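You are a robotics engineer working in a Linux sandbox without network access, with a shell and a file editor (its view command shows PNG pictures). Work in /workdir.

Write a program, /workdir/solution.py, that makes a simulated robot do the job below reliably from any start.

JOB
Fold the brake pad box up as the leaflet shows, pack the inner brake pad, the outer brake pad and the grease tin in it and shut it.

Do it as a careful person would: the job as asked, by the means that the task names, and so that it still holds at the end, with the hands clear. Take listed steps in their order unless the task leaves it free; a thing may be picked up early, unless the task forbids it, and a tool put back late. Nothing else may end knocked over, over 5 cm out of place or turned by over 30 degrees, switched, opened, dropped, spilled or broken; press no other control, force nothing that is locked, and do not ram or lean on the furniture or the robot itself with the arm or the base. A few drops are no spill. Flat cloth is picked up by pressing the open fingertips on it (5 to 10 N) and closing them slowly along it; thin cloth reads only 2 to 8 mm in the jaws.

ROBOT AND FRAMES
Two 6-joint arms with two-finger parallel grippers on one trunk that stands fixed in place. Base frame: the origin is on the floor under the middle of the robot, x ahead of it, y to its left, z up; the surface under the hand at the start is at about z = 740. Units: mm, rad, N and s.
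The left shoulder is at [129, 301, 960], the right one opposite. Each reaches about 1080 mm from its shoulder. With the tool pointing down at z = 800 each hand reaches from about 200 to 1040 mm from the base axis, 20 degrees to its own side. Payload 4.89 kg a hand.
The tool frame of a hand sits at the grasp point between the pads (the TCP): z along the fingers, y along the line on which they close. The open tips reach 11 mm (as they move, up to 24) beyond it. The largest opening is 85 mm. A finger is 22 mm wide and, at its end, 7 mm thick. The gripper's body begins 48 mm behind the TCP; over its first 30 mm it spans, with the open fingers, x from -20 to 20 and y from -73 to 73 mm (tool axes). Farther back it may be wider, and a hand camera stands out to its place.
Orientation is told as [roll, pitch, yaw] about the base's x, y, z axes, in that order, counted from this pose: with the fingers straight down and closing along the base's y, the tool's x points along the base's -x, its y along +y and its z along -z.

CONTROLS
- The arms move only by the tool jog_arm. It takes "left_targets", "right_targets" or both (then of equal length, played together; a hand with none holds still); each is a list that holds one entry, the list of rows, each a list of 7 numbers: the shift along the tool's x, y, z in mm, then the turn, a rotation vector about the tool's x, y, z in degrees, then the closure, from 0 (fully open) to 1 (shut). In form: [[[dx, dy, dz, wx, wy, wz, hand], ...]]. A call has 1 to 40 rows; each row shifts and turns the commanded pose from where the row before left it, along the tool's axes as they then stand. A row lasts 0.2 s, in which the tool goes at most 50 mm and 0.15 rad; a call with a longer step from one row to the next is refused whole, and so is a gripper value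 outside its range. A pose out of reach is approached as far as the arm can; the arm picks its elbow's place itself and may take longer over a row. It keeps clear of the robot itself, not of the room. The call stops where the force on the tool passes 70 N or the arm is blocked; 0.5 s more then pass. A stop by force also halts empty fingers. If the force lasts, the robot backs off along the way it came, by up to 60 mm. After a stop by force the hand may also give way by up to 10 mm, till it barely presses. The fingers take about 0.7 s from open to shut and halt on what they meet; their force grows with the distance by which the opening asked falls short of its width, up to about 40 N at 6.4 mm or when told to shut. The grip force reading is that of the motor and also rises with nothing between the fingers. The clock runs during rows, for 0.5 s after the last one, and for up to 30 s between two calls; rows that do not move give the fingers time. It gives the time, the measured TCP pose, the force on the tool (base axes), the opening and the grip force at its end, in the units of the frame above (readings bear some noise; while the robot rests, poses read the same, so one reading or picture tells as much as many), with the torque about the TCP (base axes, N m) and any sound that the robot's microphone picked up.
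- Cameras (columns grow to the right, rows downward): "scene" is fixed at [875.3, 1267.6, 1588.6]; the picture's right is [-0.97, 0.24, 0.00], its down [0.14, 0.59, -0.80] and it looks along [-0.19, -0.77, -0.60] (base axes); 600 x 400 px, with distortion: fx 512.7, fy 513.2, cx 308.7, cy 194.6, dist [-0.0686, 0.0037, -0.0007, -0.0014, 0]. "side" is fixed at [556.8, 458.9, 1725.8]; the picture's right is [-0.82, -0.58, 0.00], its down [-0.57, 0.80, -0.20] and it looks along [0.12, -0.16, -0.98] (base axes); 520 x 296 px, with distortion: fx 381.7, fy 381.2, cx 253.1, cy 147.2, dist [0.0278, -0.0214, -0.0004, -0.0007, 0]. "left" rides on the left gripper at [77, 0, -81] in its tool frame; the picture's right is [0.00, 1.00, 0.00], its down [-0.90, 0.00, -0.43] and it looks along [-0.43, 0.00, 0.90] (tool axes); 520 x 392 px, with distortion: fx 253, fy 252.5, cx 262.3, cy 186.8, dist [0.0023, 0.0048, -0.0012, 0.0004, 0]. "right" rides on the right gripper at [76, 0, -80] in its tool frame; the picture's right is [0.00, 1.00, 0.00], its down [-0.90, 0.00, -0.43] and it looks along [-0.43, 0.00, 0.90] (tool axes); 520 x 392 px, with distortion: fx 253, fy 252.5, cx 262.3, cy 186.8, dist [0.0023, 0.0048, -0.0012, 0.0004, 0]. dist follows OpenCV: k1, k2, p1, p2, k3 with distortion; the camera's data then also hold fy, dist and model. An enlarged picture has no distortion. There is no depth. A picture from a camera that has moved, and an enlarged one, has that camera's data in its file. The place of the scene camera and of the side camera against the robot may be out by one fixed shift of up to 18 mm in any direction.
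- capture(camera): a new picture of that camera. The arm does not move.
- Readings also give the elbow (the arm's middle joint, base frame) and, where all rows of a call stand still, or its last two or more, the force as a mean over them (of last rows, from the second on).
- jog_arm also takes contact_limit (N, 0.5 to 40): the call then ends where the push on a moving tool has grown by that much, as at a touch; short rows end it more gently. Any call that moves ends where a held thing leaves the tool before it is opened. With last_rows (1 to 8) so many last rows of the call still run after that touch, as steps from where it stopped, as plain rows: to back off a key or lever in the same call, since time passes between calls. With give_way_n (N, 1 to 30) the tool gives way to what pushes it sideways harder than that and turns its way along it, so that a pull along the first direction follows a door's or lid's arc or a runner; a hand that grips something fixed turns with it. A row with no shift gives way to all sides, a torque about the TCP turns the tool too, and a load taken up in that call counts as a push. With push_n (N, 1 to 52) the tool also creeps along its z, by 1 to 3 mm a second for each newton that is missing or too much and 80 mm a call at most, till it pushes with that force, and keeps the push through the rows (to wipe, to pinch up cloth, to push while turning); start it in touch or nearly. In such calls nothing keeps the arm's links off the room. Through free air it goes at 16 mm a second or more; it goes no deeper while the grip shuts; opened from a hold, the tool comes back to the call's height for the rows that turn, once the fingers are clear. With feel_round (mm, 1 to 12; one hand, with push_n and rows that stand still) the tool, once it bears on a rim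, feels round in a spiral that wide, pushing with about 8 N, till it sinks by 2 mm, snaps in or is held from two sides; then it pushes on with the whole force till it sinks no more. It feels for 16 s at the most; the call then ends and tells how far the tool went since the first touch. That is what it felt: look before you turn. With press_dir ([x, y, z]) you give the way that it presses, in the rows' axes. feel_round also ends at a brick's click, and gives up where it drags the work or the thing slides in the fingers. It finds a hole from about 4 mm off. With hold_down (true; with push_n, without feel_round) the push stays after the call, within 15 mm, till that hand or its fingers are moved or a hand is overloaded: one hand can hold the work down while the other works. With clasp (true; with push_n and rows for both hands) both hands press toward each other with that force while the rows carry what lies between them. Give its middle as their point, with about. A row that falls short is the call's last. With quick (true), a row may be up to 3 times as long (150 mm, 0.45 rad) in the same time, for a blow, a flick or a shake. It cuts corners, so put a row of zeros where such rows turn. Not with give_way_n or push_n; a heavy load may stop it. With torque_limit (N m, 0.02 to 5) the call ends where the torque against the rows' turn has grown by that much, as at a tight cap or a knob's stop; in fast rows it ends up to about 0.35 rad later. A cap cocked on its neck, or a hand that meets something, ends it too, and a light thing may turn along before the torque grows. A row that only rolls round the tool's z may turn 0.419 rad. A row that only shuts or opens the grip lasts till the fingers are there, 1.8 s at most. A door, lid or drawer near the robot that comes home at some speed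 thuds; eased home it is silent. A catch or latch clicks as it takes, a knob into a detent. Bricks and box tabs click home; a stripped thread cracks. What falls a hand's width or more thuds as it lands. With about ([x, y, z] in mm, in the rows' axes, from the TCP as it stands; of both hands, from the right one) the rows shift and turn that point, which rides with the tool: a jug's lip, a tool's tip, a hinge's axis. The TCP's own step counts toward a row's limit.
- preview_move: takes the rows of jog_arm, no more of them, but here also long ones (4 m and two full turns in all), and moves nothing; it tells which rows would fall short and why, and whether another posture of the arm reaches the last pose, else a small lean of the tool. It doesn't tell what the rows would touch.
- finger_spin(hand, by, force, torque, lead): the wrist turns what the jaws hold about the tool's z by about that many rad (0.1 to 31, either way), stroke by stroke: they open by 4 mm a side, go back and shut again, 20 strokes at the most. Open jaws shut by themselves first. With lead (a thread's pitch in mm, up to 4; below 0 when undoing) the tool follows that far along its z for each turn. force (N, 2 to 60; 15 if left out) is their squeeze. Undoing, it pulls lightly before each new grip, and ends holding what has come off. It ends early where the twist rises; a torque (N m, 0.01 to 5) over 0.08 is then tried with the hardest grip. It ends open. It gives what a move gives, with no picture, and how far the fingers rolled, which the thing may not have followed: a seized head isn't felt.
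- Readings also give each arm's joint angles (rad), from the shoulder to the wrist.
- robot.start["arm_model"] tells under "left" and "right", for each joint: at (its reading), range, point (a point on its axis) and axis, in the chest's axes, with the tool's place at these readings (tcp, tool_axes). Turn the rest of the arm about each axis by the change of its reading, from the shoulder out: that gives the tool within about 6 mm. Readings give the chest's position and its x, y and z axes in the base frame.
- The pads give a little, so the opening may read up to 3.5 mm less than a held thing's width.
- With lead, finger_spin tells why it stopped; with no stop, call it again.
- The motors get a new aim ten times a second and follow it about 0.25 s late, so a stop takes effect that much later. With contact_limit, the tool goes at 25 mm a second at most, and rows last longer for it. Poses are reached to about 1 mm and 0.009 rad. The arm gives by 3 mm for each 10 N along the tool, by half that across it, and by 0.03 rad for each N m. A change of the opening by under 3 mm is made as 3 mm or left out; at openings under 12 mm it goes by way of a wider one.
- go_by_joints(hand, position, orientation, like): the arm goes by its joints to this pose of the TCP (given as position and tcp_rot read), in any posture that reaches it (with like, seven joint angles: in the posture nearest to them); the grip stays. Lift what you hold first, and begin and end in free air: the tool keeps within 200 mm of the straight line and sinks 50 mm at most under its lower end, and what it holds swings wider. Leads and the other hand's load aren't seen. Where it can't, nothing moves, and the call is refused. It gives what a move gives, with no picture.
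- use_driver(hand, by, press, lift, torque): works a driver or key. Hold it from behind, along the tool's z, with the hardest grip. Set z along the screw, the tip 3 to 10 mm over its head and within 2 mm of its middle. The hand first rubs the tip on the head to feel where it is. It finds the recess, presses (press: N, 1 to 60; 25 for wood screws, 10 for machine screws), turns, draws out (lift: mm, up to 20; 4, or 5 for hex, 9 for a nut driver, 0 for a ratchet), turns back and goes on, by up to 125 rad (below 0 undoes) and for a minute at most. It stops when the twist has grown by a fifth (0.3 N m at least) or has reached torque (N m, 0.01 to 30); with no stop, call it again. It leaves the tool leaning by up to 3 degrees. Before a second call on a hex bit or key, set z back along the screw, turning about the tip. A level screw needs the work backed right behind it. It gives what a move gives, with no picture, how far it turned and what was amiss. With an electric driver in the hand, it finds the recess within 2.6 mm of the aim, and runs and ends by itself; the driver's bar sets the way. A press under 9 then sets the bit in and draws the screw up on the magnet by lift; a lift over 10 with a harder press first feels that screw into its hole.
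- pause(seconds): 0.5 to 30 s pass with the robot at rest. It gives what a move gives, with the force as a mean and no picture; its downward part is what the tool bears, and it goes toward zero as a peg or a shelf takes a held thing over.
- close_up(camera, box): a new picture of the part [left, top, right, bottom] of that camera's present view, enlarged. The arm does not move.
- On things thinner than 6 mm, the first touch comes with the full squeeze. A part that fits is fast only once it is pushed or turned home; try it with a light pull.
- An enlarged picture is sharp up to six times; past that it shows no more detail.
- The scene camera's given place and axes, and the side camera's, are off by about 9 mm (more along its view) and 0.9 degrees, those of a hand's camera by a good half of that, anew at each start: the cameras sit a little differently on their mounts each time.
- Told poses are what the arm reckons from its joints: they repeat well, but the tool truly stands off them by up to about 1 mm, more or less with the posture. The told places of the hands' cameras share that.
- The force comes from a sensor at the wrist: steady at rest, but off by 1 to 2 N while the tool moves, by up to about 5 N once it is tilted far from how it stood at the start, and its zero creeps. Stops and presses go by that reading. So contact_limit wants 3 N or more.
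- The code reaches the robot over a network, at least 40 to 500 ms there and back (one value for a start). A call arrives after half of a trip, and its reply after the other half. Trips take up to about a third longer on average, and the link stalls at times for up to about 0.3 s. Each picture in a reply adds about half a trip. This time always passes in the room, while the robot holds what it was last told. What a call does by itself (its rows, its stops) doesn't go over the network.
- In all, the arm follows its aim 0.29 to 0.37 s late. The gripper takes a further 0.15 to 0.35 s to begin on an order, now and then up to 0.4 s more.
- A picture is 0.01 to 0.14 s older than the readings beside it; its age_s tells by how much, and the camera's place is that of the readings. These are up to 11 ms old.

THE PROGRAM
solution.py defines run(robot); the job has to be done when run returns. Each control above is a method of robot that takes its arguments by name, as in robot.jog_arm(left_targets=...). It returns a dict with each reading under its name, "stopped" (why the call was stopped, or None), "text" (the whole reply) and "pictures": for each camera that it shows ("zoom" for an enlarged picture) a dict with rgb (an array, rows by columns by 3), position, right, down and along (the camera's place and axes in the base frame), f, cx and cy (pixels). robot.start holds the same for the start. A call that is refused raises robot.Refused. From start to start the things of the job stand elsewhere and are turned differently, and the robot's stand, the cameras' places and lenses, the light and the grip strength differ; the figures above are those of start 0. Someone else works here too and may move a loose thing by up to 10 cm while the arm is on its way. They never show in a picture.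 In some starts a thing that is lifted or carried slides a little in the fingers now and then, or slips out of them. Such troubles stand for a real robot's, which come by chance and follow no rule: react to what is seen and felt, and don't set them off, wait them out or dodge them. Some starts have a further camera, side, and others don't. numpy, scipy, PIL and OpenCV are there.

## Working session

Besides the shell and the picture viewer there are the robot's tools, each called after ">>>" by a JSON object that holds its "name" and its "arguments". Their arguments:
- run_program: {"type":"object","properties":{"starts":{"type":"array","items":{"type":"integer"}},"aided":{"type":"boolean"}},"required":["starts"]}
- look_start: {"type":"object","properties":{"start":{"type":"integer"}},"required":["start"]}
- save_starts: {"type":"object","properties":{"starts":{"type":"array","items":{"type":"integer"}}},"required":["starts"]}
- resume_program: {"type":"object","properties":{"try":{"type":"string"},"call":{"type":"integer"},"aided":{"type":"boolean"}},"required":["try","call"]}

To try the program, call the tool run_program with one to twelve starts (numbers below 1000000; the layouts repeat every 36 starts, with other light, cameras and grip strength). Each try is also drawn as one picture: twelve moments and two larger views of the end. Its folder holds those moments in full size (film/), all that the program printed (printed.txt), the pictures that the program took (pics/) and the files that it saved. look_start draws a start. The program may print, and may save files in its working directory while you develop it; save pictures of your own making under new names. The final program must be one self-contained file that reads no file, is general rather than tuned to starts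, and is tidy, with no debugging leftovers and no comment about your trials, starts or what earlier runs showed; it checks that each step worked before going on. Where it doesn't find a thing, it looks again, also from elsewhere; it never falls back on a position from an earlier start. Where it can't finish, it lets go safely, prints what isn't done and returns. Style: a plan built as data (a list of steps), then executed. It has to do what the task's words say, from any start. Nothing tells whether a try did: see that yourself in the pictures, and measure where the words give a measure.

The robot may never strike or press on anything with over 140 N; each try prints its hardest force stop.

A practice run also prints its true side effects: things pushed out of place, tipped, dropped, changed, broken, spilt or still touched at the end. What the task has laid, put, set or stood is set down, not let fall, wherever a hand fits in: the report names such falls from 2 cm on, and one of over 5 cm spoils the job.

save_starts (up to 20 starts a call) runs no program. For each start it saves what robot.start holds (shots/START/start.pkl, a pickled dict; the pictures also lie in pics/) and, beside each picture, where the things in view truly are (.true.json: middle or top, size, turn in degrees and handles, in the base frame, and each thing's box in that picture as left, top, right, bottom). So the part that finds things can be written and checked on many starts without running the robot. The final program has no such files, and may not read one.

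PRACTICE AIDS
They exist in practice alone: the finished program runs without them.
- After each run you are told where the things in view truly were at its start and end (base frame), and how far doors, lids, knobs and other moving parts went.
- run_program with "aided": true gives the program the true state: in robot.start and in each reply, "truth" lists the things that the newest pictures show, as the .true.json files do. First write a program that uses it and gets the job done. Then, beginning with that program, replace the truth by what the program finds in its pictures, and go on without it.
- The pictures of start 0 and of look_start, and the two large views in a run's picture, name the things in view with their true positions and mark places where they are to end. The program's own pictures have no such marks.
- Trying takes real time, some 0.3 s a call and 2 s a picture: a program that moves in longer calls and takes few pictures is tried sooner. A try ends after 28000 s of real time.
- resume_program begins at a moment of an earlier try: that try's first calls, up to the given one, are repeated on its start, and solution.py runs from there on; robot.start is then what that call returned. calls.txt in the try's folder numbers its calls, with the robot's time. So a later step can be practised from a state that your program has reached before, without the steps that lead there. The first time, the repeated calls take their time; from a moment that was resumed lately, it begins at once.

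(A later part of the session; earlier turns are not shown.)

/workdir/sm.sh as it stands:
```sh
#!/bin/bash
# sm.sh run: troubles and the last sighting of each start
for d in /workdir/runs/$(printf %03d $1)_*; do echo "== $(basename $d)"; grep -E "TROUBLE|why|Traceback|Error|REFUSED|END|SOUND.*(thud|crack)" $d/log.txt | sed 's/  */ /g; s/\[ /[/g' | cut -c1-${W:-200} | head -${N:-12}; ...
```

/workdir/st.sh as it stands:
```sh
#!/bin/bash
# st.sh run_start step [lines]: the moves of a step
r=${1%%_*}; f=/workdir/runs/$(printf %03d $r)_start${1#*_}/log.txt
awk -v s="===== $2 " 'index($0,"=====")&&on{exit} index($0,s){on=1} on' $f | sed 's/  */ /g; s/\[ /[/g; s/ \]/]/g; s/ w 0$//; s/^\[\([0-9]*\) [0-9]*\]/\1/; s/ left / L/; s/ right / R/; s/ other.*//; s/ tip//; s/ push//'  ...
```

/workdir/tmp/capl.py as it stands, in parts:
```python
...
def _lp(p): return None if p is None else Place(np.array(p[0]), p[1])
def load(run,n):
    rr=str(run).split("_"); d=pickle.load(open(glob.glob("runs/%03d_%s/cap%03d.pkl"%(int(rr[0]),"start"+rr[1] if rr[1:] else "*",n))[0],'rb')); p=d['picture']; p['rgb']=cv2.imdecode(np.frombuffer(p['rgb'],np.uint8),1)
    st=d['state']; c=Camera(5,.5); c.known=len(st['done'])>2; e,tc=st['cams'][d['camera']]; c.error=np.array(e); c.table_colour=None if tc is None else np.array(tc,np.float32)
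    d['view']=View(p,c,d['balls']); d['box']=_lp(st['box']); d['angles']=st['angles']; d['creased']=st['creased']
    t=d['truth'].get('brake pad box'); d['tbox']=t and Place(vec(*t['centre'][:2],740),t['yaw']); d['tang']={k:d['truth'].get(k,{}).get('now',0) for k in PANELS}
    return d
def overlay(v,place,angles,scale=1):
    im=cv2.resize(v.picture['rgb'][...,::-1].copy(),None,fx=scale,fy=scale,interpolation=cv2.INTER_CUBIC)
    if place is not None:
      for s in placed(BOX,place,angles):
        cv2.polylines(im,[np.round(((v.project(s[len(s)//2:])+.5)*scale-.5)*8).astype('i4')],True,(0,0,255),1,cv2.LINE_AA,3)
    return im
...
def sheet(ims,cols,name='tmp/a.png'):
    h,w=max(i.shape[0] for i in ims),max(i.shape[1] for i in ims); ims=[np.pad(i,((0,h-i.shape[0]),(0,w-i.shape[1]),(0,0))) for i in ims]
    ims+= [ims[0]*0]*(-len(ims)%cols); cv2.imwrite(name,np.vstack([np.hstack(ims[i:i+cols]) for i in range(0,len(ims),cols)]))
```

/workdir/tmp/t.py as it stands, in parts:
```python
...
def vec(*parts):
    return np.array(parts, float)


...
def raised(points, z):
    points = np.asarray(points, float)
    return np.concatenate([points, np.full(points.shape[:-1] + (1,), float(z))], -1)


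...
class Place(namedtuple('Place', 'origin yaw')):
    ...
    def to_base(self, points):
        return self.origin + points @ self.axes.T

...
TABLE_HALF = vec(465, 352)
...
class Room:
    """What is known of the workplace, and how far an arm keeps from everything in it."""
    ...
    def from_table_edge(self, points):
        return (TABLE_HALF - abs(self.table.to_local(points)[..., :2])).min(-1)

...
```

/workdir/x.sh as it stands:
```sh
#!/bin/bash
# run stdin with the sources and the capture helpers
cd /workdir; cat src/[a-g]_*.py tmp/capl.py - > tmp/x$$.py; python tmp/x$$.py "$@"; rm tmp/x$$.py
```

>>> {"name": "run_program", "arguments": {"starts": [22,24,25,26,27,28,29,30], "aided": true}}

```text
start 22: the program ran to its end; ended at 1215 s after 457 calls; force stops 0; side effects: none; picture: runs/075_start22/film.png
truly, at the start (base frame, mm): brake pad box middle [742.0, -148.0, 741.0], turned 107.0 degrees; inner brake pad middle [949.0, -303.0, 749.0], turned 90.0 degrees; brake pad box inside top [740.0, -148.0, 743.0], turned 107.0 degrees; outer brake pad middle [660.0, -350.0, 749.0], turned -53.0 degrees; grease tin middle [517.0, -377.0, 749.0], turned 151.0 degrees; brake pad box right side middle [709.0, -39.0, 741.0], turned to 0.0 degrees (shut 90.0, open 0.0); brake pad box right back ear middle [618.0, -67.0, 741.0], turned to 0.0 degrees (shut 90.0, open 0.0); brake pad box right front ear middle [803.0, -11.0, 741.0], turned to -0.0 degrees (shut 90.0, open 0.0); brake pad box right lid wing middle [531.0, -103.0, 741.0], turned to 0.0 degrees (shut 90.0, open 0.0); brake pad box back wall middle [650.0, -175.0, 741.0], turned to -0.0 degrees (shut 90.0, open 0.0); brake pad box front wall middle [833.0, -120.0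, 741.0], turned to -0.0 degrees (shut 90.0, open 0.0); brake pad box left lid wing middle [590.0, -300.0, 741.0], turned to 0.0 degrees (shut 90.0, open 0.0); box leaflet middle [766.0, -532.0, 873.0], turned 180.0 degrees; brake pad box lid middle [563.0, -201.0, 741.0], turned to 0.0 degrees (shut 90.0, open 0.0); brake pad box wall top middle [857.0, -113.0, 741.0], turned to -0.0 degrees (shut 90.0, open 0.0); brake pad box inner wall middle [881.0, -106.0, 741.0], turned to 0.0 degrees (shut 90.0, open 0.0)
truly, at the end (base frame, mm): brake pad box middle [624.0, -116.0, 741.0], turned 111.0 degrees; inner brake pad middle [640.0, -161.0, 752.0], turned 21.0 degrees; brake pad box inside top [622.0, -116.0, 743.0], turned 111.0 degrees; outer brake pad middle [604.0, -73.0, 752.0], turned 21.0 degrees; grease tin middle [620.0, -117.0, 752.0], turned 142.0 degrees; brake pad box left back ear middle [582.0, -203.0, 763.0], turned to 89.4 degrees (shut 90.0, open 0.0); brake pad box back wall middle [554.0, -143.0, 763.0], turned to 87.3 degrees (shut 90.0, open 0.0)
truly, parts that move: brake pad box right side turns from 90 (shut) to 0 (open) degrees: 0 at the start, 0 to 160.9 on the way, 91.2 at the end; brake pad box right back ear turns from 90 (shut) to 0 (open) degrees: 0 at the start, -78.9 to 157.3 on the way, 89.4 at the end; brake pad box right front ear turns from 90 (shut) to 0 (open) degrees: -0 at the start, -78.9 to 157 on the way, 89.6 at the end; brake pad box right lid wing turns from 90 (shut) to 0 (open) degrees: 0 at the start, 0 to 172 on the way, 93.9 at the end; brake pad box back wall turns from 90 (shut) to 0 (open) degrees: -0 at the start, -0.3 to 90.6 on the way, 87.3 at the end; brake pad box front wall turns from 90 (shut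) to 0 (open) degrees: -0 at the start, -0.1 to 90.5 on the way, 89.3 at the end; brake pad box left lid wing turns from 90 (shut) to 0 (open) degrees: 0 at the start, 0 to 172 on the way, 94 at the end; brake pad box lid turns from 90 (shut) to 0 (open) degrees: 0 at the start, -0.2 to 95.3 on the way, 95.3 at the end
The box is folded, packed and shut.

start 24: the program ran to its end; ended at 1268 s after 489 calls; force stops 0; side effects: none; picture: runs/075_start24/film.png
truly, at the start (base frame, mm): brake pad box middle [704.0, 319.0, 741.0], turned 108.0 degrees; inner brake pad middle [1034.0, 340.0, 749.0], turned -71.0 degrees; brake pad box inside top [703.0, 318.0, 743.0], turned 108.0 degrees; outer brake pad middle [815.0, 114.0, 749.0], turned 75.0 degrees; grease tin middle [659.0, -2.0, 749.0], turned 148.0 degrees; brake pad box right lid wing middle [493.0, 360.0, 741.0], turned to 0.0 degrees (shut 90.0, open 0.0); brake pad box right back ear middle [579.0, 397.0, 741.0], turned to 0.0 degrees (shut 90.0, open 0.0); brake pad box lid middle [527.0, 262.0, 741.0], turned to 0.0 degrees (shut 90.0, open 0.0); brake pad box back wall middle [613.0, 290.0, 741.0], turned to -0.0 degrees (shut 90.0, open 0.0); brake pad box lid flap middle [445.0, 236.0, 741.0], turned to 0.0 degrees (shut 90.0, open 0.0); brake pad box right side middle [670.0, 427.0, 741.0], turned to 0.0 degrees (shut 90.0, open 0.0); brake pad box left lid wing middle [556.0, 163.0, 741.0], turned to 0.0 degrees (shut 90.0, open 0.0); brake pad box left back ear middle [648.0, 182.0, 741.0], turned to 0.0 degrees (shut 90.0, open 0.0); box leaflet middle [962.0, -5.0, 873.0], turned -135.0 degrees; brake pad box left side middle [739.0, 211.0, 741.0], turned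 to 0.0 degrees (shut 90.0, open 0.0); brake pad box right front ear middle [763.0, 456.0, 741.0], turned to -0.0 degrees (shut 90.0, open 0.0)
truly, at the end (base frame, mm): brake pad box middle [625.0, 146.0, 741.0], turned 102.0 degrees; inner brake pad middle [635.0, 98.0, 752.0], turned 11.0 degrees; brake pad box inside top [623.0, 145.0, 743.0], turned 102.0 degrees; outer brake pad middle [612.0, 193.0, 752.0], turned 12.0 degrees; grease tin middle [623.0, 145.0, 752.0], turned 163.0 degrees
truly, parts that move: brake pad box right lid wing turns from 90 (shut) to 0 (open) degrees: 0 at the start, 0 to 172 on the way, 95.4 at the end; brake pad box right back ear turns from 90 (shut) to 0 (open) degrees: 0 at the start, -78.9 to 156.7 on the way, 89.4 at the end; brake pad box lid turns from 90 (shut) to 0 (open) degrees: 0 at the start, -0.2 to 93.9 on the way, 93.9 at the end; brake pad box back wall turns from 90 (shut) to 0 (open) degrees: -0 at the start, -0.3 to 90.6 on the way, 87.2 at the end; brake pad box lid flap turns from 90 (shut) to 0 (open) degrees: 0 at the start, 0 to 94.8 on the way, 85.6 at the end; brake pad box right side turns from 90 (shut) to 0 (open) degrees: 0 at the start, 0 to 161.2 on the way, 91.1 at the end; brake pad box left lid wing turns from 90 (shut) to 0 (open) degrees: 0 at the start, 0 to 172 on the way, 94.3 at the end; brake pad box left back ear turns from 90 (shut) to 0 (open) degrees: 0 at the start, -78.9 to 158.2 on the way, 89.4 at the end
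The box is folded, packed and shut.

start 25: the program ran to its end; ended at 1378 s after 525 calls; force stops 0; side effects: none; picture: runs/075_start25/film.png
truly, at the start (base frame, mm): brake pad box middle [754.0, 424.0, 741.0], turned -28.0 degrees; inner brake pad middle [984.0, 352.0, 749.0], turned -4.0 degrees; brake pad box inside top [755.0, 426.0, 743.0], turned -28.0 degrees; outer brake pad middle [600.0, 75.0, 749.0], turned 126.0 degrees; grease tin middle [654.0, 136.0, 749.0], turned 137.0 degrees; brake pad box left side middle [654.0, 477.0, 741.0], turned to 0.0 degrees (shut 90.0, open 0.0); brake pad box left front ear middle [609.0, 391.0, 741.0], turned to -0.0 degrees (shut 90.0, open 0.0); brake pad box left back ear middle [699.0, 561.0, 741.0], turned to 0.0 degrees (shut 90.0, open 0.0); brake pad box front wall middle [709.0, 340.0, 741.0], turned to -0.0 degrees (shut 90.0, open 0.0); brake pad box wall top middle [698.0, 318.0, 741.0], turned to -0.0 degrees (shut 90.0, open 0.0); brake pad box inner wall middle [686.0, 296.0, 741.0], turned to 0.0 degrees (shut 90.0, open 0.0); brake pad box back wall middle [799.0, 509.0, 741.0], turned to -0.0 degrees (shut 90.0, open 0.0); brake pad box left lid wing middle [751.0, 640.0, 741.0], turned to 0.0 degrees (shut 90.0, open 0.0); brake pad box lid middle [841.0, 589.0, 741.0], turned to -0.0 degrees (shut 90.0, open 0.0); brake pad box right side middle [854.0, 371.0, 741.0], turned to 0.0 degrees (shut 90.0, open 0.0); brake pad box right front ear middle [808.0, 285.0, 741.0], turned to -0.0 degrees (shut 90.0, open 0.0)
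truly, at the end (base frame, mm): brake pad box middle [605.0, 148.0, 741.0], turned -29.0 degrees; inner brake pad middle [565.0, 174.0, 752.0], turned 61.0 degrees; brake pad box inside top [606.0, 149.0, 743.0], turned -29.0 degrees; outer brake pad middle [651.0, 127.0, 752.0], turned 61.0 degrees; grease tin middle [609.0, 149.0, 752.0], turned 139.0 degrees; brake pad box left back ear middle [582.0, 242.0, 762.0], turned to 89.4 degrees (shut 90.0, open 0.0)
truly, parts that move: brake pad box left side turns from 90 (shut) to 0 (open) degrees: 0 at the start, 0 to 160.9 on the way, 91.6 at the end; brake pad box left front ear turns from 90 (shut) to 0 (open) degrees: -0 at the start, -78.9 to 157.2 on the way, 89.6 at the end; brake pad box left back ear turns from 90 (shut) to 0 (open) degrees: 0 at the start, -78.9 to 157.2 on the way, 89.4 at the end; brake pad box front wall turns from 90 (shut) to 0 (open) degrees: -0 at the start, -0.1 to 90.5 on the way, 89.3 at the end; brake pad box wall top turns from 90 (shut) to 0 (open) degrees: -0 at the start, -0 to 98.6 on the way, 88.1 at the end; brake pad box inner wall turns from 90 (shut) to 0 (open) degrees: 0 at the start, 0 to 98.7 on the way, 90.9 at the end; brake pad box back wall turns from 90 (shut) to 0 (open) degrees: -0 at the start, -0.3 to 90.6 on the way, 87.2 at the end; brake pad box left lid wing turns from 90 (shut) to 0 (open) degrees: 0 at the start, 0 to 172 on the way, 93 at the end
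The box is folded, packed and shut.

start 26: the program ran to its end; ended at 1404 s after 543 calls; force stops 0; side effects: none; picture: runs/075_start26/film.png
truly, at the start (base frame, mm): brake pad box middle [746.0, 282.0, 741.0], turned 99.0 degrees; inner brake pad middle [1027.0, 551.0, 749.0], turned 131.0 degrees; brake pad box inside top [744.0, 281.0, 743.0], turned 99.0 degrees; outer brake pad middle [829.0, 107.0, 749.0], turned 28.0 degrees; grease tin middle [680.0, 33.0, 749.0], turned 133.0 degrees; brake pad box right back ear middle [634.0, 378.0, 741.0], turned to 0.0 degrees (shut 90.0, open 0.0); brake pad box right side middle [728.0, 393.0, 741.0], turned to 0.0 degrees (shut 90.0, open 0.0); brake pad box right lid wing middle [543.0, 353.0, 741.0], turned to 0.0 degrees (shut 90.0, open 0.0); brake pad box left lid wing middle [576.0, 149.0, 741.0], turned to 0.0 degrees (shut 90.0, open 0.0); brake pad box right front ear middle [824.0, 409.0, 741.0], turned to -0.0 degrees (shut 90.0, open 0.0); brake pad box back wall middle [652.0, 266.0, 741.0], turned to -0.0 degrees (shut 90.0, open 0.0); brake pad box left back ear middle [670.0, 155.0, 741.0], turned to 0.0 degrees (shut 90.0, open 0.0); brake pad box lid middle [562.0, 252.0, 741.0], turned to 0.0 degrees (shut 90.0, open 0.0); brake pad box lid flap middle [477.0, 238.0, 741.0], turned to 0.0 degrees (shut 90.0, open 0.0); brake pad box front wall middle [841.0, 297.0, 741.0], turned to -0.0 degrees (shut 90.0, open 0.0); brake pad box left side middle [764.0, 170.0, 741.0], turned to 0.0 degrees (shut 90.0, open 0.0)
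truly, at the end (base frame, mm): brake pad box middle [631.0, 68.0, 741.0], turned 108.0 degrees; inner brake pad middle [643.0, 21.0, 752.0], turned -162.0 degrees; brake pad box inside top [629.0, 68.0, 743.0], turned 108.0 degrees; outer brake pad middle [611.0, 114.0, 752.0], turned 20.0 degrees; grease tin middle [628.0, 67.0, 752.0], turned 123.0 degrees
truly, parts that move: brake pad box right back ear turns from 90 (shut) to 0 (open) degrees: 0 at the start, -78.9 to 157.9 on the way, 89.4 at the end; brake pad box right side turns from 90 (shut) to 0 (open) degrees: 0 at the start, 0 to 161.2 on the way, 89.2 at the end; brake pad box right lid wing turns from 90 (shut) to 0 (open) degrees: 0 at the start, 0 to 172 on the way, 93.4 at the end; brake pad box left lid wing turns from 90 (shut) to 0 (open) degrees: 0 at the start, 0 to 172 on the way, 95.8 at the end; brake pad box right front ear turns from 90 (shut) to 0 (open) degrees: -0 at the start, -78.9 to 156.1 on the way, 89.5 at the end; brake pad box back wall turns from 90 (shut) to 0 (open) degrees: -0 at the start, -0.3 to 90.6 on the way, 87.8 at the end; brake pad box left back ear turns from 90 (shut) to 0 (open) degrees: 0 at the start, -78.9 to 157.4 on the way, 89.4 at the end; brake pad box lid turns from 90 (shut) to 0 (open) degrees: 0 at the start, -0.2 to 93.4 on the way, 93.4 at the end
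make sure of room for shutting: stopped in row 4 (left hand): the force on the tool changed by as much as was asked; the commanded pose now lies on the row's line, as far along as the tool got
The box is folded, packed and shut.

start 27: the program ran to its end; ended at 1481 s after 557 calls; force stops 1, the hardest at 70 N; side effects: none; picture: runs/075_start27/film.png
truly, at the start (base frame, mm): brake pad box middle [755.0, -44.0, 741.0], turned 86.0 degrees; inner brake pad middle [983.0, -278.0, 749.0], turned -15.0 degrees; brake pad box inside top [753.0, -44.0, 743.0], turned 86.0 degrees; outer brake pad middle [766.0, -277.0, 749.0], turned -176.0 degrees; grease tin middle [515.0, -255.0, 749.0], turned 160.0 degrees; brake pad box right lid wing middle [573.0, 71.0, 741.0], turned to 0.0 degrees (shut 90.0, open 0.0); brake pad box right back ear middle [667.0, 75.0, 741.0], turned to 0.0 degrees (shut 90.0, open 0.0); brake pad box lid middle [569.0, -32.0, 741.0], turned to 0.0 degrees (shut 90.0, open 0.0); brake pad box back wall middle [660.0, -38.0, 741.0], turned to -0.0 degrees (shut 90.0, open 0.0); brake pad box lid flap middle [483.0, -27.0, 741.0], turned to 0.0 degrees (shut 90.0, open 0.0); brake pad box right side middle [762.0, 69.0, 741.0], turned to 0.0 degrees (shut 90.0, open 0.0); brake pad box left lid wing middle [560.0, -135.0, 741.0], turned to 0.0 degrees (shut 90.0, open 0.0); brake pad box left back ear middle [653.0, -150.0, 741.0], turned to 0.0 degrees (shut 90.0, open 0.0); brake pad box right front ear middle [860.0, 63.0, 741.0], turned to -0.0 degrees (shut 90.0, open 0.0); box leaflet middle [811.0, -445.0, 873.0], turned 177.0 degrees; brake pad box front wall middle [851.0, -50.0, 741.0], turned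 to -0.0 degrees (shut 90.0, open 0.0)
truly, at the end (base frame, mm): brake pad box middle [584.0, -111.0, 741.0], turned 97.0 degrees; inner brake pad middle [586.0, -160.0, 752.0], turned 8.0 degrees; brake pad box inside top [582.0, -111.0, 743.0], turned 97.0 degrees; outer brake pad middle [573.0, -64.0, 752.0], turned -173.0 degrees; grease tin middle [580.0, -109.0, 752.0], turned 168.0 degrees; brake pad box left back ear middle [522.0, -186.0, 762.0], turned to 89.4 degrees (shut 90.0, open 0.0); brake pad box left lid wing middle [590.0, -197.0, 766.0], turned to 92.1 degrees (shut 90.0, open 0.0); brake pad box left side middle [596.0, -201.0, 763.0], turned to 91.3 degrees (shut 90.0, open 0.0); brake pad box back wall middle [509.0, -120.0, 763.0], turned to 87.2 degrees (shut 90.0, open 0.0)
truly, parts that move: brake pad box right lid wing turns from 90 (shut) to 0 (open) degrees: 0 at the start, 0 to 172 on the way, 95 at the end; brake pad box right back ear turns from 90 (shut) to 0 (open) degrees: 0 at the start, -78.7 to 155.8 on the way, 89.4 at the end; brake pad box lid turns from 90 (shut) to 0 (open) degrees: 0 at the start, -0.3 to 94.7 on the way, 94.7 at the end; brake pad box back wall turns from 90 (shut) to 0 (open) degrees: -0 at the start, -0.3 to 90.6 on the way, 87.2 at the end; brake pad box lid flap turns from 90 (shut) to 0 (open) degrees: 0 at the start, 0 to 95.4 on the way, 84.8 at the end; brake pad box right side turns from 90 (shut) to 0 (open) degrees: 0 at the start, 0 to 160.7 on the way, 90.9 at the end; brake pad box left lid wing turns from 90 (shut) to 0 (open) degrees: 0 at the start, 0 to 172 on the way, 92.1 at the end; brake pad box left back ear turns from 90 (shut) to 0 (open) degrees: 0 at the start, -78.9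 to 158.1 on the way, 89.4 at the end
fold the lid's flap: stopped in row 5 (right hand): the force on the tool passed its limit at 70 N (the readings are from after the stop); the commanded pose is now the measured one
The box is folded, packed and shut.

start 28: the program ran to its end; ended at 1164 s after 460 calls; force stops 0; side effects: none; picture: runs/075_start28/film.png
truly, at the start (base frame, mm): brake pad box middle [753.0, -58.0, 741.0], turned 107.0 degrees; inner brake pad middle [926.0, -255.0, 749.0], turned 8.0 degrees; brake pad box inside top [751.0, -59.0, 743.0], turned 107.0 degrees; outer brake pad middle [763.0, -292.0, 749.0], turned -41.0 degrees; grease tin middle [541.0, -298.0, 749.0], turned -26.0 degrees; brake pad box right back ear middle [630.0, 23.0, 741.0], turned to 0.0 degrees (shut 90.0, open 0.0); box leaflet middle [830.0, -468.0, 873.0], turned -178.0 degrees; brake pad box right side middle [721.0, 50.0, 741.0], turned to 0.0 degrees (shut 90.0, open 0.0); brake pad box right lid wing middle [543.0, -13.0, 741.0], turned to 0.0 degrees (shut 90.0, open 0.0); brake pad box back wall middle [661.0, -86.0, 741.0], turned to -0.0 degrees (shut 90.0, open 0.0); brake pad box right front ear middle [815.0, 78.0, 741.0], turned to -0.0 degrees (shut 90.0, open 0.0); brake pad box lid middle [575.0, -111.0, 741.0], turned to 0.0 degrees (shut 90.0, open 0.0); brake pad box front wall middle [845.0, -31.0, 741.0], turned to -0.0 degrees (shut 90.0, open 0.0); brake pad box left lid wing middle [601.0, -211.0, 741.0], turned to 0.0 degrees (shut 90.0, open 0.0); brake pad box wall top middle [869.0, -24.0, 741.0], turned to -0.0 degrees (shut 90.0, open 0.0); brake pad box left back ear middle [694.0, -194.0, 741.0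], turned to 0.0 degrees (shut 90.0, open 0.0)
truly, at the end (base frame, mm): brake pad box middle [629.0, -80.0, 741.0], turned 107.0 degrees; inner brake pad middle [644.0, -125.0, 752.0], turned 17.0 degrees; brake pad box inside top [628.0, -81.0, 743.0], turned 107.0 degrees; outer brake pad middle [612.0, -36.0, 752.0], turned 16.0 degrees; grease tin middle [627.0, -81.0, 752.0], turned -39.0 degrees; brake pad box left back ear middle [581.0, -165.0, 763.0], turned to 89.4 degrees (shut 90.0, open 0.0)
truly, parts that move: brake pad box right back ear turns from 90 (shut) to 0 (open) degrees: 0 at the start, -78.9 to 156.1 on the way, 89.3 at the end; brake pad box right side turns from 90 (shut) to 0 (open) degrees: 0 at the start, 0 to 160.9 on the way, 89.8 at the end; brake pad box right lid wing turns from 90 (shut) to 0 (open) degrees: 0 at the start, 0 to 172 on the way, 95.7 at the end; brake pad box back wall turns from 90 (shut) to 0 (open) degrees: -0 at the start, -0.3 to 90.6 on the way, 87.2 at the end; brake pad box right front ear turns from 90 (shut) to 0 (open) degrees: -0 at the start, -78.9 to 156.1 on the way, 89.5 at the end; brake pad box lid turns from 90 (shut) to 0 (open) degrees: 0 at the start, -0.2 to 94.8 on the way, 94.8 at the end; brake pad box front wall turns from 90 (shut) to 0 (open) degrees: -0 at the start, -0.1 to 90.6 on the way, 89.3 at the end; brake pad box left lid wing turns from 90 (shut) to 0 (open) degrees: 0 at the start, 0 to 172 on the way, 92.7 at the end
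The box is folded, packed and shut.

start 29: the program ran to its end; ended at 1085 s after 446 calls; force stops 0; side effects: none; picture: runs/075_start29/film.png
truly, at the start (base frame, mm): brake pad box middle [645.0, 236.0, 741.0], turned 124.0 degrees; inner brake pad middle [1085.0, 313.0, 749.0], turned -110.0 degrees; brake pad box inside top [643.0, 235.0, 743.0], turned 124.0 degrees; outer brake pad middle [947.0, 267.0, 749.0], turned -83.0 degrees; grease tin middle [838.0, 120.0, 749.0], turned -171.0 degrees; brake pad box left lid wing middle [544.0, 46.0, 741.0], turned to 0.0 degrees (shut 90.0, open 0.0); brake pad box left back ear middle [628.0, 89.0, 741.0], turned to 0.0 degrees (shut 90.0, open 0.0); brake pad box right side middle [582.0, 330.0, 741.0], turned to 0.0 degrees (shut 90.0, open 0.0); brake pad box right front ear middle [664.0, 384.0, 741.0], turned to -0.0 degrees (shut 90.0, open 0.0); brake pad box lid middle [490.0, 133.0, 741.0], turned to 0.0 degrees (shut 90.0, open 0.0); brake pad box lid flap middle [418.0, 86.0, 741.0], turned to 0.0 degrees (shut 90.0, open 0.0); brake pad box right back ear middle [503.0, 278.0, 741.0], turned to 0.0 degrees (shut 90.0, open 0.0); brake pad box back wall middle [565.0, 183.0, 741.0], turned to -0.0 degrees (shut 90.0, open 0.0); brake pad box left side middle [707.0, 142.0, 741.0], turned to 0.0 degrees (shut 90.0, open 0.0); brake pad box right lid wing middle [430.0, 218.0, 741.0], turned to 0.0 degrees (shut 90.0, open 0.0); brake pad box front wall middle [725.0, 289.0, 741.0], turned to -0.0 degrees (shut 90.0, open 0.0)
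truly, at the end (base frame, mm): brake pad box middle [636.0, 176.0, 741.0], turned 121.0 degrees; inner brake pad middle [658.0, 133.0, 752.0], turned -148.0 degrees; brake pad box inside top [634.0, 176.0, 743.0], turned 121.0 degrees; outer brake pad middle [606.0, 216.0, 752.0], turned -149.0 degrees; grease tin middle [632.0, 176.0, 752.0], turned -171.0 degrees; brake pad box right side middle [588.0, 255.0, 763.0], turned to 89.4 degrees (shut 90.0, open 0.0); brake pad box right lid wing middle [588.0, 248.0, 767.0], turned to 94.2 degrees (shut 90.0, open 0.0)
truly, parts that move: brake pad box left lid wing turns from 90 (shut) to 0 (open) degrees: 0 at the start, 0 to 172 on the way, 94.3 at the end; brake pad box left back ear turns from 90 (shut) to 0 (open) degrees: 0 at the start, -78.9 to 155.2 on the way, 89.4 at the end; brake pad box right side turns from 90 (shut) to 0 (open) degrees: 0 at the start, 0 to 160.9 on the way, 89.4 at the end; brake pad box right front ear turns from 90 (shut) to 0 (open) degrees: -0 at the start, -78.9 to 155.4 on the way, 89.5 at the end; brake pad box lid turns from 90 (shut) to 0 (open) degrees: 0 at the start, -0.2 to 93.9 on the way, 93.9 at the end; brake pad box lid flap turns from 90 (shut) to 0 (open) degrees: 0 at the start, 0 to 95.6 on the way, 85.6 at the end; brake pad box right back ear turns from 90 (shut) to 0 (open) degrees: 0 at the start, -78.9 to 156.8 on the way, 89.3 at the end; brake pad box back wall turns from 90 (shut) to 0 (open) degrees: -0 at the start, -0.3 to 90.6 on the way, 87.1 at the end
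The box is folded, packed and shut.

start 30: the program ran to its end; ended at 1266 s after 491 calls; force stops 0; side effects: none; picture: runs/075_start30/film.png
truly, at the start (base frame, mm): brake pad box middle [705.0, 416.0, 741.0], turned 119.0 degrees; inner brake pad middle [809.0, 259.0, 749.0], turned 39.0 degrees; brake pad box inside top [703.0, 415.0, 743.0], turned 119.0 degrees; outer brake pad middle [940.0, 405.0, 749.0], turned -139.0 degrees; grease tin middle [734.0, 132.0, 749.0], turned -71.0 degrees; brake pad box right lid wing middle [489.0, 414.0, 741.0], turned to 0.0 degrees (shut 90.0, open 0.0); brake pad box right back ear middle [567.0, 468.0, 741.0], turned to 0.0 degrees (shut 90.0, open 0.0); brake pad box right side middle [649.0, 515.0, 741.0], turned to 0.0 degrees (shut 90.0, open 0.0); brake pad box lid middle [542.0, 325.0, 741.0], turned to 0.0 degrees (shut 90.0, open 0.0); brake pad box back wall middle [621.0, 369.0, 741.0], turned to -0.0 degrees (shut 90.0, open 0.0); brake pad box left lid wing middle [590.0, 234.0, 741.0], turned to 0.0 degrees (shut 90.0, open 0.0); brake pad box lid flap middle [467.0, 283.0, 741.0], turned to 0.0 degrees (shut 90.0, open 0.0); brake pad box right front ear middle [735.0, 562.0, 741.0], turned to -0.0 degrees (shut 90.0, open 0.0); brake pad box left back ear middle [677.0, 271.0, 741.0], turned to 0.0 degrees (shut 90.0, open 0.0); brake pad box front wall middle [788.0, 463.0, 741.0], turned to -0.0 degrees (shut 90.0, open 0.0); brake pad box left side middle [760.0, 317.0, 741.0], turned to 0.0 degrees (shut 90.0, open 0.0)
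truly, at the end (base frame, mm): brake pad box middle [631.0, 204.0, 741.0], turned 113.0 degrees; inner brake pad middle [650.0, 159.0, 752.0], turned 22.0 degrees; brake pad box inside top [630.0, 203.0, 743.0], turned 113.0 degrees; outer brake pad middle [609.0, 247.0, 752.0], turned -157.0 degrees; grease tin middle [629.0, 203.0, 752.0], turned -78.0 degrees; brake pad box right back ear middle [540.0, 238.0, 763.0], turned to 89.4 degrees (shut 90.0, open 0.0); brake pad box right side middle [596.0, 288.0, 763.0], turned to 90.5 degrees (shut 90.0, open 0.0); brake pad box right lid wing middle [593.0, 281.0, 765.0], turned to 94.7 degrees (shut 90.0, open 0.0)
truly, parts that move: brake pad box right lid wing turns from 90 (shut) to 0 (open) degrees: 0 at the start, 0 to 172 on the way, 94.7 at the end; brake pad box right back ear turns from 90 (shut) to 0 (open) degrees: 0 at the start, -78.9 to 157.7 on the way, 89.4 at the end; brake pad box right side turns from 90 (shut) to 0 (open) degrees: 0 at the start, 0 to 160.8 on the way, 90.5 at the end; brake pad box lid turns from 90 (shut) to 0 (open) degrees: 0 at the start, -0.2 to 95.3 on the way, 95.3 at the end; brake pad box back wall turns from 90 (shut) to 0 (open) degrees: -0 at the start, -0.3 to 90.6 on the way, 87.2 at the end; brake pad box left lid wing turns from 90 (shut) to 0 (open) degrees: 0 at the start, 0 to 172 on the way, 92.8 at the end; brake pad box lid flap turns from 90 (shut) to 0 (open) degrees: 0 at the start, 0 to 94.1 on the way, 84.2 at the end; brake pad box right front ear turns from 90 (shut) to 0 (open) degrees: -0 at the start, -78.9 to 157.1 on the way, 89.6 at the end
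The box is folded, packed and shut.
```

```bash
cd /workdir; ./sm.sh 75 | grep -v "see share"; ./st.sh 75_27 10 45
```

```text
== 075_start22
[457 1215] END cpu 28
== 075_start24
[489 1268] END cpu 40
== 075_start25
[525 1378] END cpu 37
== 075_start26
[389 1036] TROUBLE stopped in row 4 (left hand): the force on the tool changed by as much ['slide', 'press_on', 'approach', 'go', 'play']
[389 1036] why ["stopped in row 4 (left hand): the force on the tool changed by as much as was asked; the commanded pose now lies on the row's line, as far along as the tool got"] gap [448.]
[543 1404] END cpu 50
== 075_start27
[351 959] TROUBLE stopped in row 5 (right hand): the force on the tool passed its limit ['perform', 'lift_edge', 'perform', 'go', 'play']
[351 959] why ['stopped in row 5 (right hand): the force on the tool passed its limit at 70 N (the readings are from after the stop); the commanded pose is now the measured one'] gap [49.]
[557 1481] END cpu 40
== 075_start28
[460 1164] END cpu 28
== 075_start29
[446 1085] END cpu 29
== 075_start30
[491 1266] END cpu 55
337 ===== 10 fold the lid's flap
339 L14 [21.3 153.3 60.] aim [19.2 156.8 61.6] [0.7 1.3 0.3]
340 L3 [18.8 157.9 62.2] aim [19.2 156.8 61.6] [0.6 1.1 1.]
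341 L7 [19.2 157.5 11.7] aim [19.2 156.8 11.6] [-0. -0.2 0.]
342 L2 [19.3 157.2 4.7] aim [19.2 156.8 3.6] [-0.2 -0.6 -1.9]
343 L2 [19.4 157.3 3.8] aim [19.2 156.8 -2.9] [-2.7 -2.7 -16.2]
345 see share 1.00 moved 1.0 box [608.1 -104.3] 98.2 err [0.9 0.8] 0.2 | fw=91/89? wt=90/91 iw=90/88 ls=94/92 lfe=89/90? lbe=91/89 lw=95/92 rs=95/92 r
346 R14 [0.9 305.7 56.4] aim [-0. 306.5 57.] [0.2 0.1 -0.8]
347 R3 [-0.2 306.4 57.] aim [-0. 306.5 57.] [0.1 -0.1 -0.4]
348 R6 [0.3 306.8 12.5] aim [-0. 306.5 12.] [-0.5 0.2 -0.3]
349 L5 [19.6 156.4 3.6] aim [24. 163.6 -18.3] [6. 9. -46.1]
350 L1 [19.5 156.4 3.5] aim [21.7 161.5 -16.4] [0.3 3.6 -43.8]
351 TROUBLE stopped in row 5 (right hand): the force on the tool passed its limit ['perform', 'lift_edge', 'perform', 'go', 'play']
351 why ['stopped in row 5 (right hand): the force on the tool passed its limit at 70 N (the readings are from after the stop); the commanded pose is 
351 Lat [450.5 -107.1 744.4] local [19.7 156.4 4.4] z [-0.11, -0.17, -0.98] roll [45.] slack [355.] [1.2 -0.1 -4.4]
351 Rat [304.7 -147.9 739.9] local [0.2 306.6 -0.1] z [-0.01, 0.01, -1.0] roll [18.] slack [70.] [0.5 0.1 -2.]
352 R9 [0.2 307.5 84.4] aim [0.2 306.6 85.] [-0.5 0.3 0.1]
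353 L8 [19.7 155.5 83.8] aim [19.7 156.4 85.] [0.2 -0. -0.1]
356 see share 1.00 moved 0.9 box [608.6 -104.8] 98.1 err [0.2 0.4] 0.1 | fw=91/89? wt=90/91 iw=90/88 flap=-2/0 ls=94/92 lfe=89/90? lbe=91/89 lw=95/92 
358 R14 [-21.4 148.9 64.] aim [-20.5 150. 64.5] [-0.5 -0.4 -1.]
359 R3 [-21. 149.7 65.2] aim [-20.5 150. 64.5] [-0.5 0.5 -0.8]
360 R7 [-21. 149.6 14.7] aim [-20.5 150. 14.5] [-0.3 0. -0.5]
361 R2 [-21.2 149.7 8.2] aim [-20.5 150. 6.5] [-0.7 -1.9 -5.9]
362 R1 [-21.3 149.6 8.] aim [-20.5 150. 3.2] [-1. -4. -15.]
364 see share 0.98 moved 0.6 box [608.6 -104.5] 98.0 err [0.5 0.3] -0.0 | fw=91/89? wt=90/91? iw=90/88 flap=-2/0 ls=94/92 lfe=89/90 lbe=91/89 lw=95/92
365 L12 [1. 306.3 56.7] aim [0. 306.5 57.] [-0.1 -0.9 -0.8]
366 L3 [-0.1 306.8 56.7] aim [0. 306.5 57.] [-0.7 -0.8 -0.8]
367 L6 [-0.4 307.1 11.8] aim [0. 306.5 12.] [0.7 0.1 -0.4]
368 R4 [-21.9 149.6 7.6] aim [-19.9 158. -9.] [1.1 11.2 -45.3]
369 R1 [-21.9 149.6 7.7] aim [-20.6 155.3 -8.1] [-1.8 5.7 -44.3]
370 L5 [1. 307. -0.3] aim [0.7 306.8 -1.9] [-0.3 0.6 -4.8]
371 L6 [-0.2 300.8 -0.3] aim [1.3 301.2 -3.9] [1.1 -0.3 -8.3]
372 L6 [0.1 300.5 0.] aim [0.2 291.9 -0.2] [-0.6 -23.7 -5.]
373 L1 [0. 300.5 -0.1] aim [0.4 293.5 -0.2] [1.4 -18.9 -3.7]
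374 L1 [0.1 300.5 -0.1] aim [-0.1 293. 0.] [-1.7 -19.5 -5.1]
375 L1 [0.1 300.4 0.] aim [0.4 292.7 0.3] [-0.6 -21.2 -2.8]
376 L19 [0.8 296.7 15.] aim [2.2 288.8 15.2] [1.8 -19.8 -3.6]
377 L8 [0.6 290.5 24.6] aim [1.7 286.3 23.] [1.3 -12.2 -5.7]
379 L3 [-0.1 309.7 23.3] aim [0.1 309.3 23.7] [0.5 0.1 -0.1]
380 L31 [-1. 305.3 31.6] aim [-0. 304.9 32.] [0.2 0.2 0.3]
382 R5 [-22. 148.4 8.4] aim [-20.7 148.1 7.2] [0.5 -2.2 -4.8]
383 R5 [-21.6 148.3 66.6] aim [-20.7 148.1 67.2] [-0.3 -0.4 -0.1]
385 see share 1.00 moved 1.4 box [609.9 -104.8] 97.9 err [1.2 -0.] -0.1 | fw=91/89? wt=90/91 iw=90/88 flap=52/51 ls=94/92 lfe=89/90? lbe=91/88 lw=95/9
```

```bash
cd /workdir; W=200 ./st.sh 75_26 13 60
```

```text
386 ===== 13 make sure of room for shutting
386 work_place Place(origin=array([655.6, 161.3, 740.]), yaw=np.float64(125.66294303023922)) cpu 0.5
386 slide ['left', 'right'] 15 [655.6 161.3] 96 -> [655.6 161.3] 132
387 L8 [64.7 -55.1 60.] aim [64.5 -54.9 60.5] [-0.4 -0.5 0.1]
388 L3 [64.6 -55. 60.2] aim [64.5 -54.9 60.5] [-0.2 -0.5 -0.1]
389 TROUBLE stopped in row 4 (left hand): the force on the tool changed by as much ['slide', 'press_on', 'approach', 'go', 'play']
389 why ["stopped in row 4 (left hand): the force on the tool changed by as much as was asked; the commanded pose now lies on the row's line, as far along as the tool got"] gap [448.]
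389 Lat [704.4 230.7 783.2] local [64.3 -55.4 43.2] z [0.13, 0.07, -0.99] roll [144.] slack [142.] [0. -0.1 -0.2]
389 Rat [380.3 -367.5 1082.5] local [-499.1 326.1 342.5] z [-0.0, -0.01, -1.0] roll [-15.] slack [27.] [4.5 -2. 0.]
390 L5 [64.3 -54.2 85.1] aim [64.3 -55.4 85.] [-0.1 0. -0.5]
392 see share 0.98 moved 1.2 box [654.5 161.1] 95.7 err [0.1 0.5] -0.3 | fw=89/89 wt=90/90 iw=90/89 bw=28/29 lid=20/23 flap=52/50 ls=94/91 lfe=91/90 lbe=91/88 lw=98/96 rs=94/92? rfe=91/90? rbe=92/88? 
392 work_place Place(origin=array([654.5, 161.1, 740.]), yaw=np.float64(125.71973436991306)) cpu 0.5
392 slide ['left', 'right'] 15 [654.5 161.1] 96 -> [654.5 161.1] 132
393 L6 [50.1 40.4 60.6] aim [50.1 40.5 60.5] [0.2 0.3 -0.5]
394 L3 [49.9 40.4 60.8] aim [50.1 40.5 60.5] [0.7 0.1 -0.6]
395 L7 [49.8 39.9 10.3] aim [50.1 40.5 10.5] [-1. 0.5 0.]
396 L2 [49.8 39.8 4.] aim [50.1 40.5 2.5] [-0.6 -1. -3.9]
397 L2 [49.7 39.7 3.6] aim [50.1 40.5 -2.6] [-0.9 -1.9 -14.9]
398 R26 [-59.5 -34.3 60.7] aim [-58.9 -34.2 60.5] [-2.3 -3.7 -0.5]
399 R3 [-58.7 -34.1 60.3] aim [-58.9 -34.2 60.5] [-2.6 -4.3 -0.3]
400 R7 [-59. -34.1 10.9] aim [-58.9 -34.2 10.5] [-0.1 0.6 -0.1]
401 R2 [-59. -34.3 4.3] aim [-58.9 -34.2 2.5] [-0. -0.1 -3.9]
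402 R2 [-59. -34.4 3.8] aim [-58.9 -34.2 -4.3] [2.3 -4.7 -17.6]
403 R1 [-59. -34.5 3.8] aim [-58.9 -34.2 -2.7] [1.8 -3.4 -14.3]
404 L2 [44.1 45.5 3.8] aim [42.3 49.4 -2.6] [-4.9 6.5 -13.3]
404 R2 [-52.5 -42.6 3.7] aim [-51.1 -43. -2.7] [5.2 -6. -14.6]
405 L1 [43.7 45.9 3.6] aim [42.3 49.4 -3.4] [-4.1 5.9 -13.7]
406 L2 [35.4 52.4 3.8] aim [33.2 56.9 -3.4] [-6.3 6.9 -14.8]
406 R2 [-43.8 -51.1 4.] aim [-42.1 -50.5 -2.7] [6.6 -7.1 -14.5]
407 L2 [25. 57.8 4.] aim [23.1 62.9 -3.4] [-6.1 10.9 -15.2]
407 R2 [-33.3 -56.6 4.1] aim [-31.9 -56.5 -2.7] [6.6 -9.2 -14.6]
408 L2 [14.5 62.2 3.9] aim [12.2 67.2 -3.4] [-6.4 11.1 -14.4]
408 R2 [-21.8 -61.1 4.3] aim [-21. -60.8 -2.7] [8.5 -10.2 -14.7]
409 L3 [14.3 60.9 4.1] aim [14.4 60.3 3.] [0.2 -2.3 -4.]
410 L5 [14.5 59.8 63.1] aim [14.4 60.3 63.] [-1.1 0.1 0.8]
411 R2 [-20.6 -62.8 4.2] aim [-21.4 -61.6 2.2] [-0.5 -1.3 -4.4]
412 R5 [-21.3 -62.4 62.5] aim [-21.4 -61.6 62.2] [-0.3 0. 0.8]
415 see share 1.00 moved 34.4 box [663. 162.] 112.8 err [-0.4 -0.9] -0.2 | fw=89/89 wt=90/91 iw=90/88 bw=28/20? lid=20/22 flap=52/50 ls=94/91 lfe=91/90 lbe=91/88 lw=98/96 rs=94/90? rfe=91/90 rbe=92/83
415 work_place Place(origin=array([623., 62., 740.]), yaw=np.float64(112.77655239903235)) cpu 0.2
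418 sight_thing [603.1 -47.4 740.] 0.0 score 0.73 from [604.1 -47.4 740.] 0.0
418 thing grease tin [603.1 -47.4 740.] 0.0 err [-0.9 -2.4] 46.0
420 L24 [-169.5 136.2 44.3] aim [-169.9 136.3 44.] [-0.4 0.5 1.]
421 L1 [-169.2 136.2 43.9] aim [-169.9 136.3 44.] [-0.6 0.4 1.]
422 L3 [-169.2 136.2 43.9] aim [-169.9 136.3 44.] [-0.8 0.8 1.1]
423 L6 [-169.9 136.3 -1.2] aim [-169.9 136.3 -1.] [0.2 -0.4 -0.5]
424 L1 [-170. 136.5 -1.1] aim [-169.9 136.3 -1.] [0.2 -0.6 -0.6]
425 L4 [-169.7 136.8 28.6] aim [-169.9 136.3 29.] [0.6 -0.7 -0.2]
426 L6 [-340.7 77.9 28.5] aim [-340.8 77.9 29.] [-0.4 -0.7 0.2]
427 L3 [-340.6 77.5 29.4] aim [-340.8 77.9 29.] [-0.3 -0.4 -0.2]
430 L1 [-340.3 77.9 -0.7] aim [-340.3 77.9 -0.7] [0.5 -0.2 -0.8]
431 L6 [-340.5 77.8 69.1] aim [-340.3 77.9 69.3] [0.4 -0.2 -0.2]
431 work_place Place(origin=array([623., 62., 740.]), yaw=np.float64(112.77655239903235)) cpu 0.2
431 slide ['left'] 15 [663. 162.] 113 -> [615. 42.] 113
432 L8 [-2. 10.7 60.3] aim [-1.4 10.8 60.5] [0.4 0.2 -0.7]
433 L3 [-1.9 10.6 61.1] aim [-1.4 10.8 60.5] [0.5 -0.1 -0.9]
434 L7 [-2. 10.3 10.2] aim [-1.4 10.8 10.5] [0.6 0.2 0.3]
435 L2 [-2.1 10.2 4.3] aim [-1.4 10.8 2.5] [0.1 -0.5 -4.3]
436 L2 [-2.2 10.1 3.9] aim [-1.4 10.8 -2.7] [-2.3 -4.2 -15.9]
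437 L8 [-31.7 37.4 3.7] aim [-32.1 41. -2.7] [-4.8 4.6 -13.3]
438 L1 [-31.8 37.7 3.7] aim [-32.1 41. -3.5] [-3.6 4.3 -14.3]
```

```bash
cd /workdir; grep -n -E "^ *3(49|5[0-2])\b" runs/075_start27/calls.txt | cut -c1-400; grep "table Place" runs/075_start27/log.txt | cut -c1-400; ./x.sh <<'EOF'
ims=[]
for n in (345,356,364):
    d=load('75_27',n); ims.append(overlay(d['view'],d['box'],d['angles']))
sheet(ims,3)
d=load('75_27',345); st=d['state']; t=_lp(st['table']); r=Room(); r.table=t
print(r.from_table_edge(vec(304.7,-147.9,740)), t.to_base(raised(TABLE_HALF*np.array([(-1,-1),(1,-1),(1,1),(-1,1)]),0)))
print(st['aim'])
EOF
```

```text
349:349 955.6 s jog_arm
350:350 956.7 s jog_arm
351:351 958.9 s jog_arm
352:352 961.6 s jog_arm
[4 0] table Place(origin=array([ 727.2, -244.9,  740. ]), yaw=0.0) leaflet Place(origin=array([ 824.2, -348.9,  740. ]), yaw=178.0) {'inner brake pad': Place(origin=array([ 772.2, -271.9,  740. ]), yaw=10.0), 'outer brake pad': Place(origin=array([ 985.2, -274.9,  740. ]), yaw=170.0), 'grease tin': Place(origin=array([ 520.2, -253.9,  740. ]), yaw=0.0)} box [759.2 -40.9] 86.5 err [ 3.4 -4. ] 0.5 |
42.45406290980492 [[ 262.2 -596.9  740. ]
 [1192.2 -596.9  740. ]
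 [1192.2  107.1  740. ]
 [ 262.2  107.1  740. ]]
{'left': ([450.85374719296317, -107.35786950189222, 737.1398879676796], [[-0.15322758688292043, 0.980340267553416, -0.12431518986565487], [0.977193773531477, 0.13160290355439347, -0.16665234696026857], [-0.1470157664651985, -0.14701576646519846, -0.9781476007338057]]), 'right': ([546.3490026319586, -166.91008811090472, 981.6657839617878], [[0.017037086855466118, 0.9829629131445342, -0.18301270189221927], [0.9829629131445341, 0.017037086855465563, 0.18301270189221933], [0.18301270189221927, -0.18301270189221933, -0.9659258262890683]])}
```

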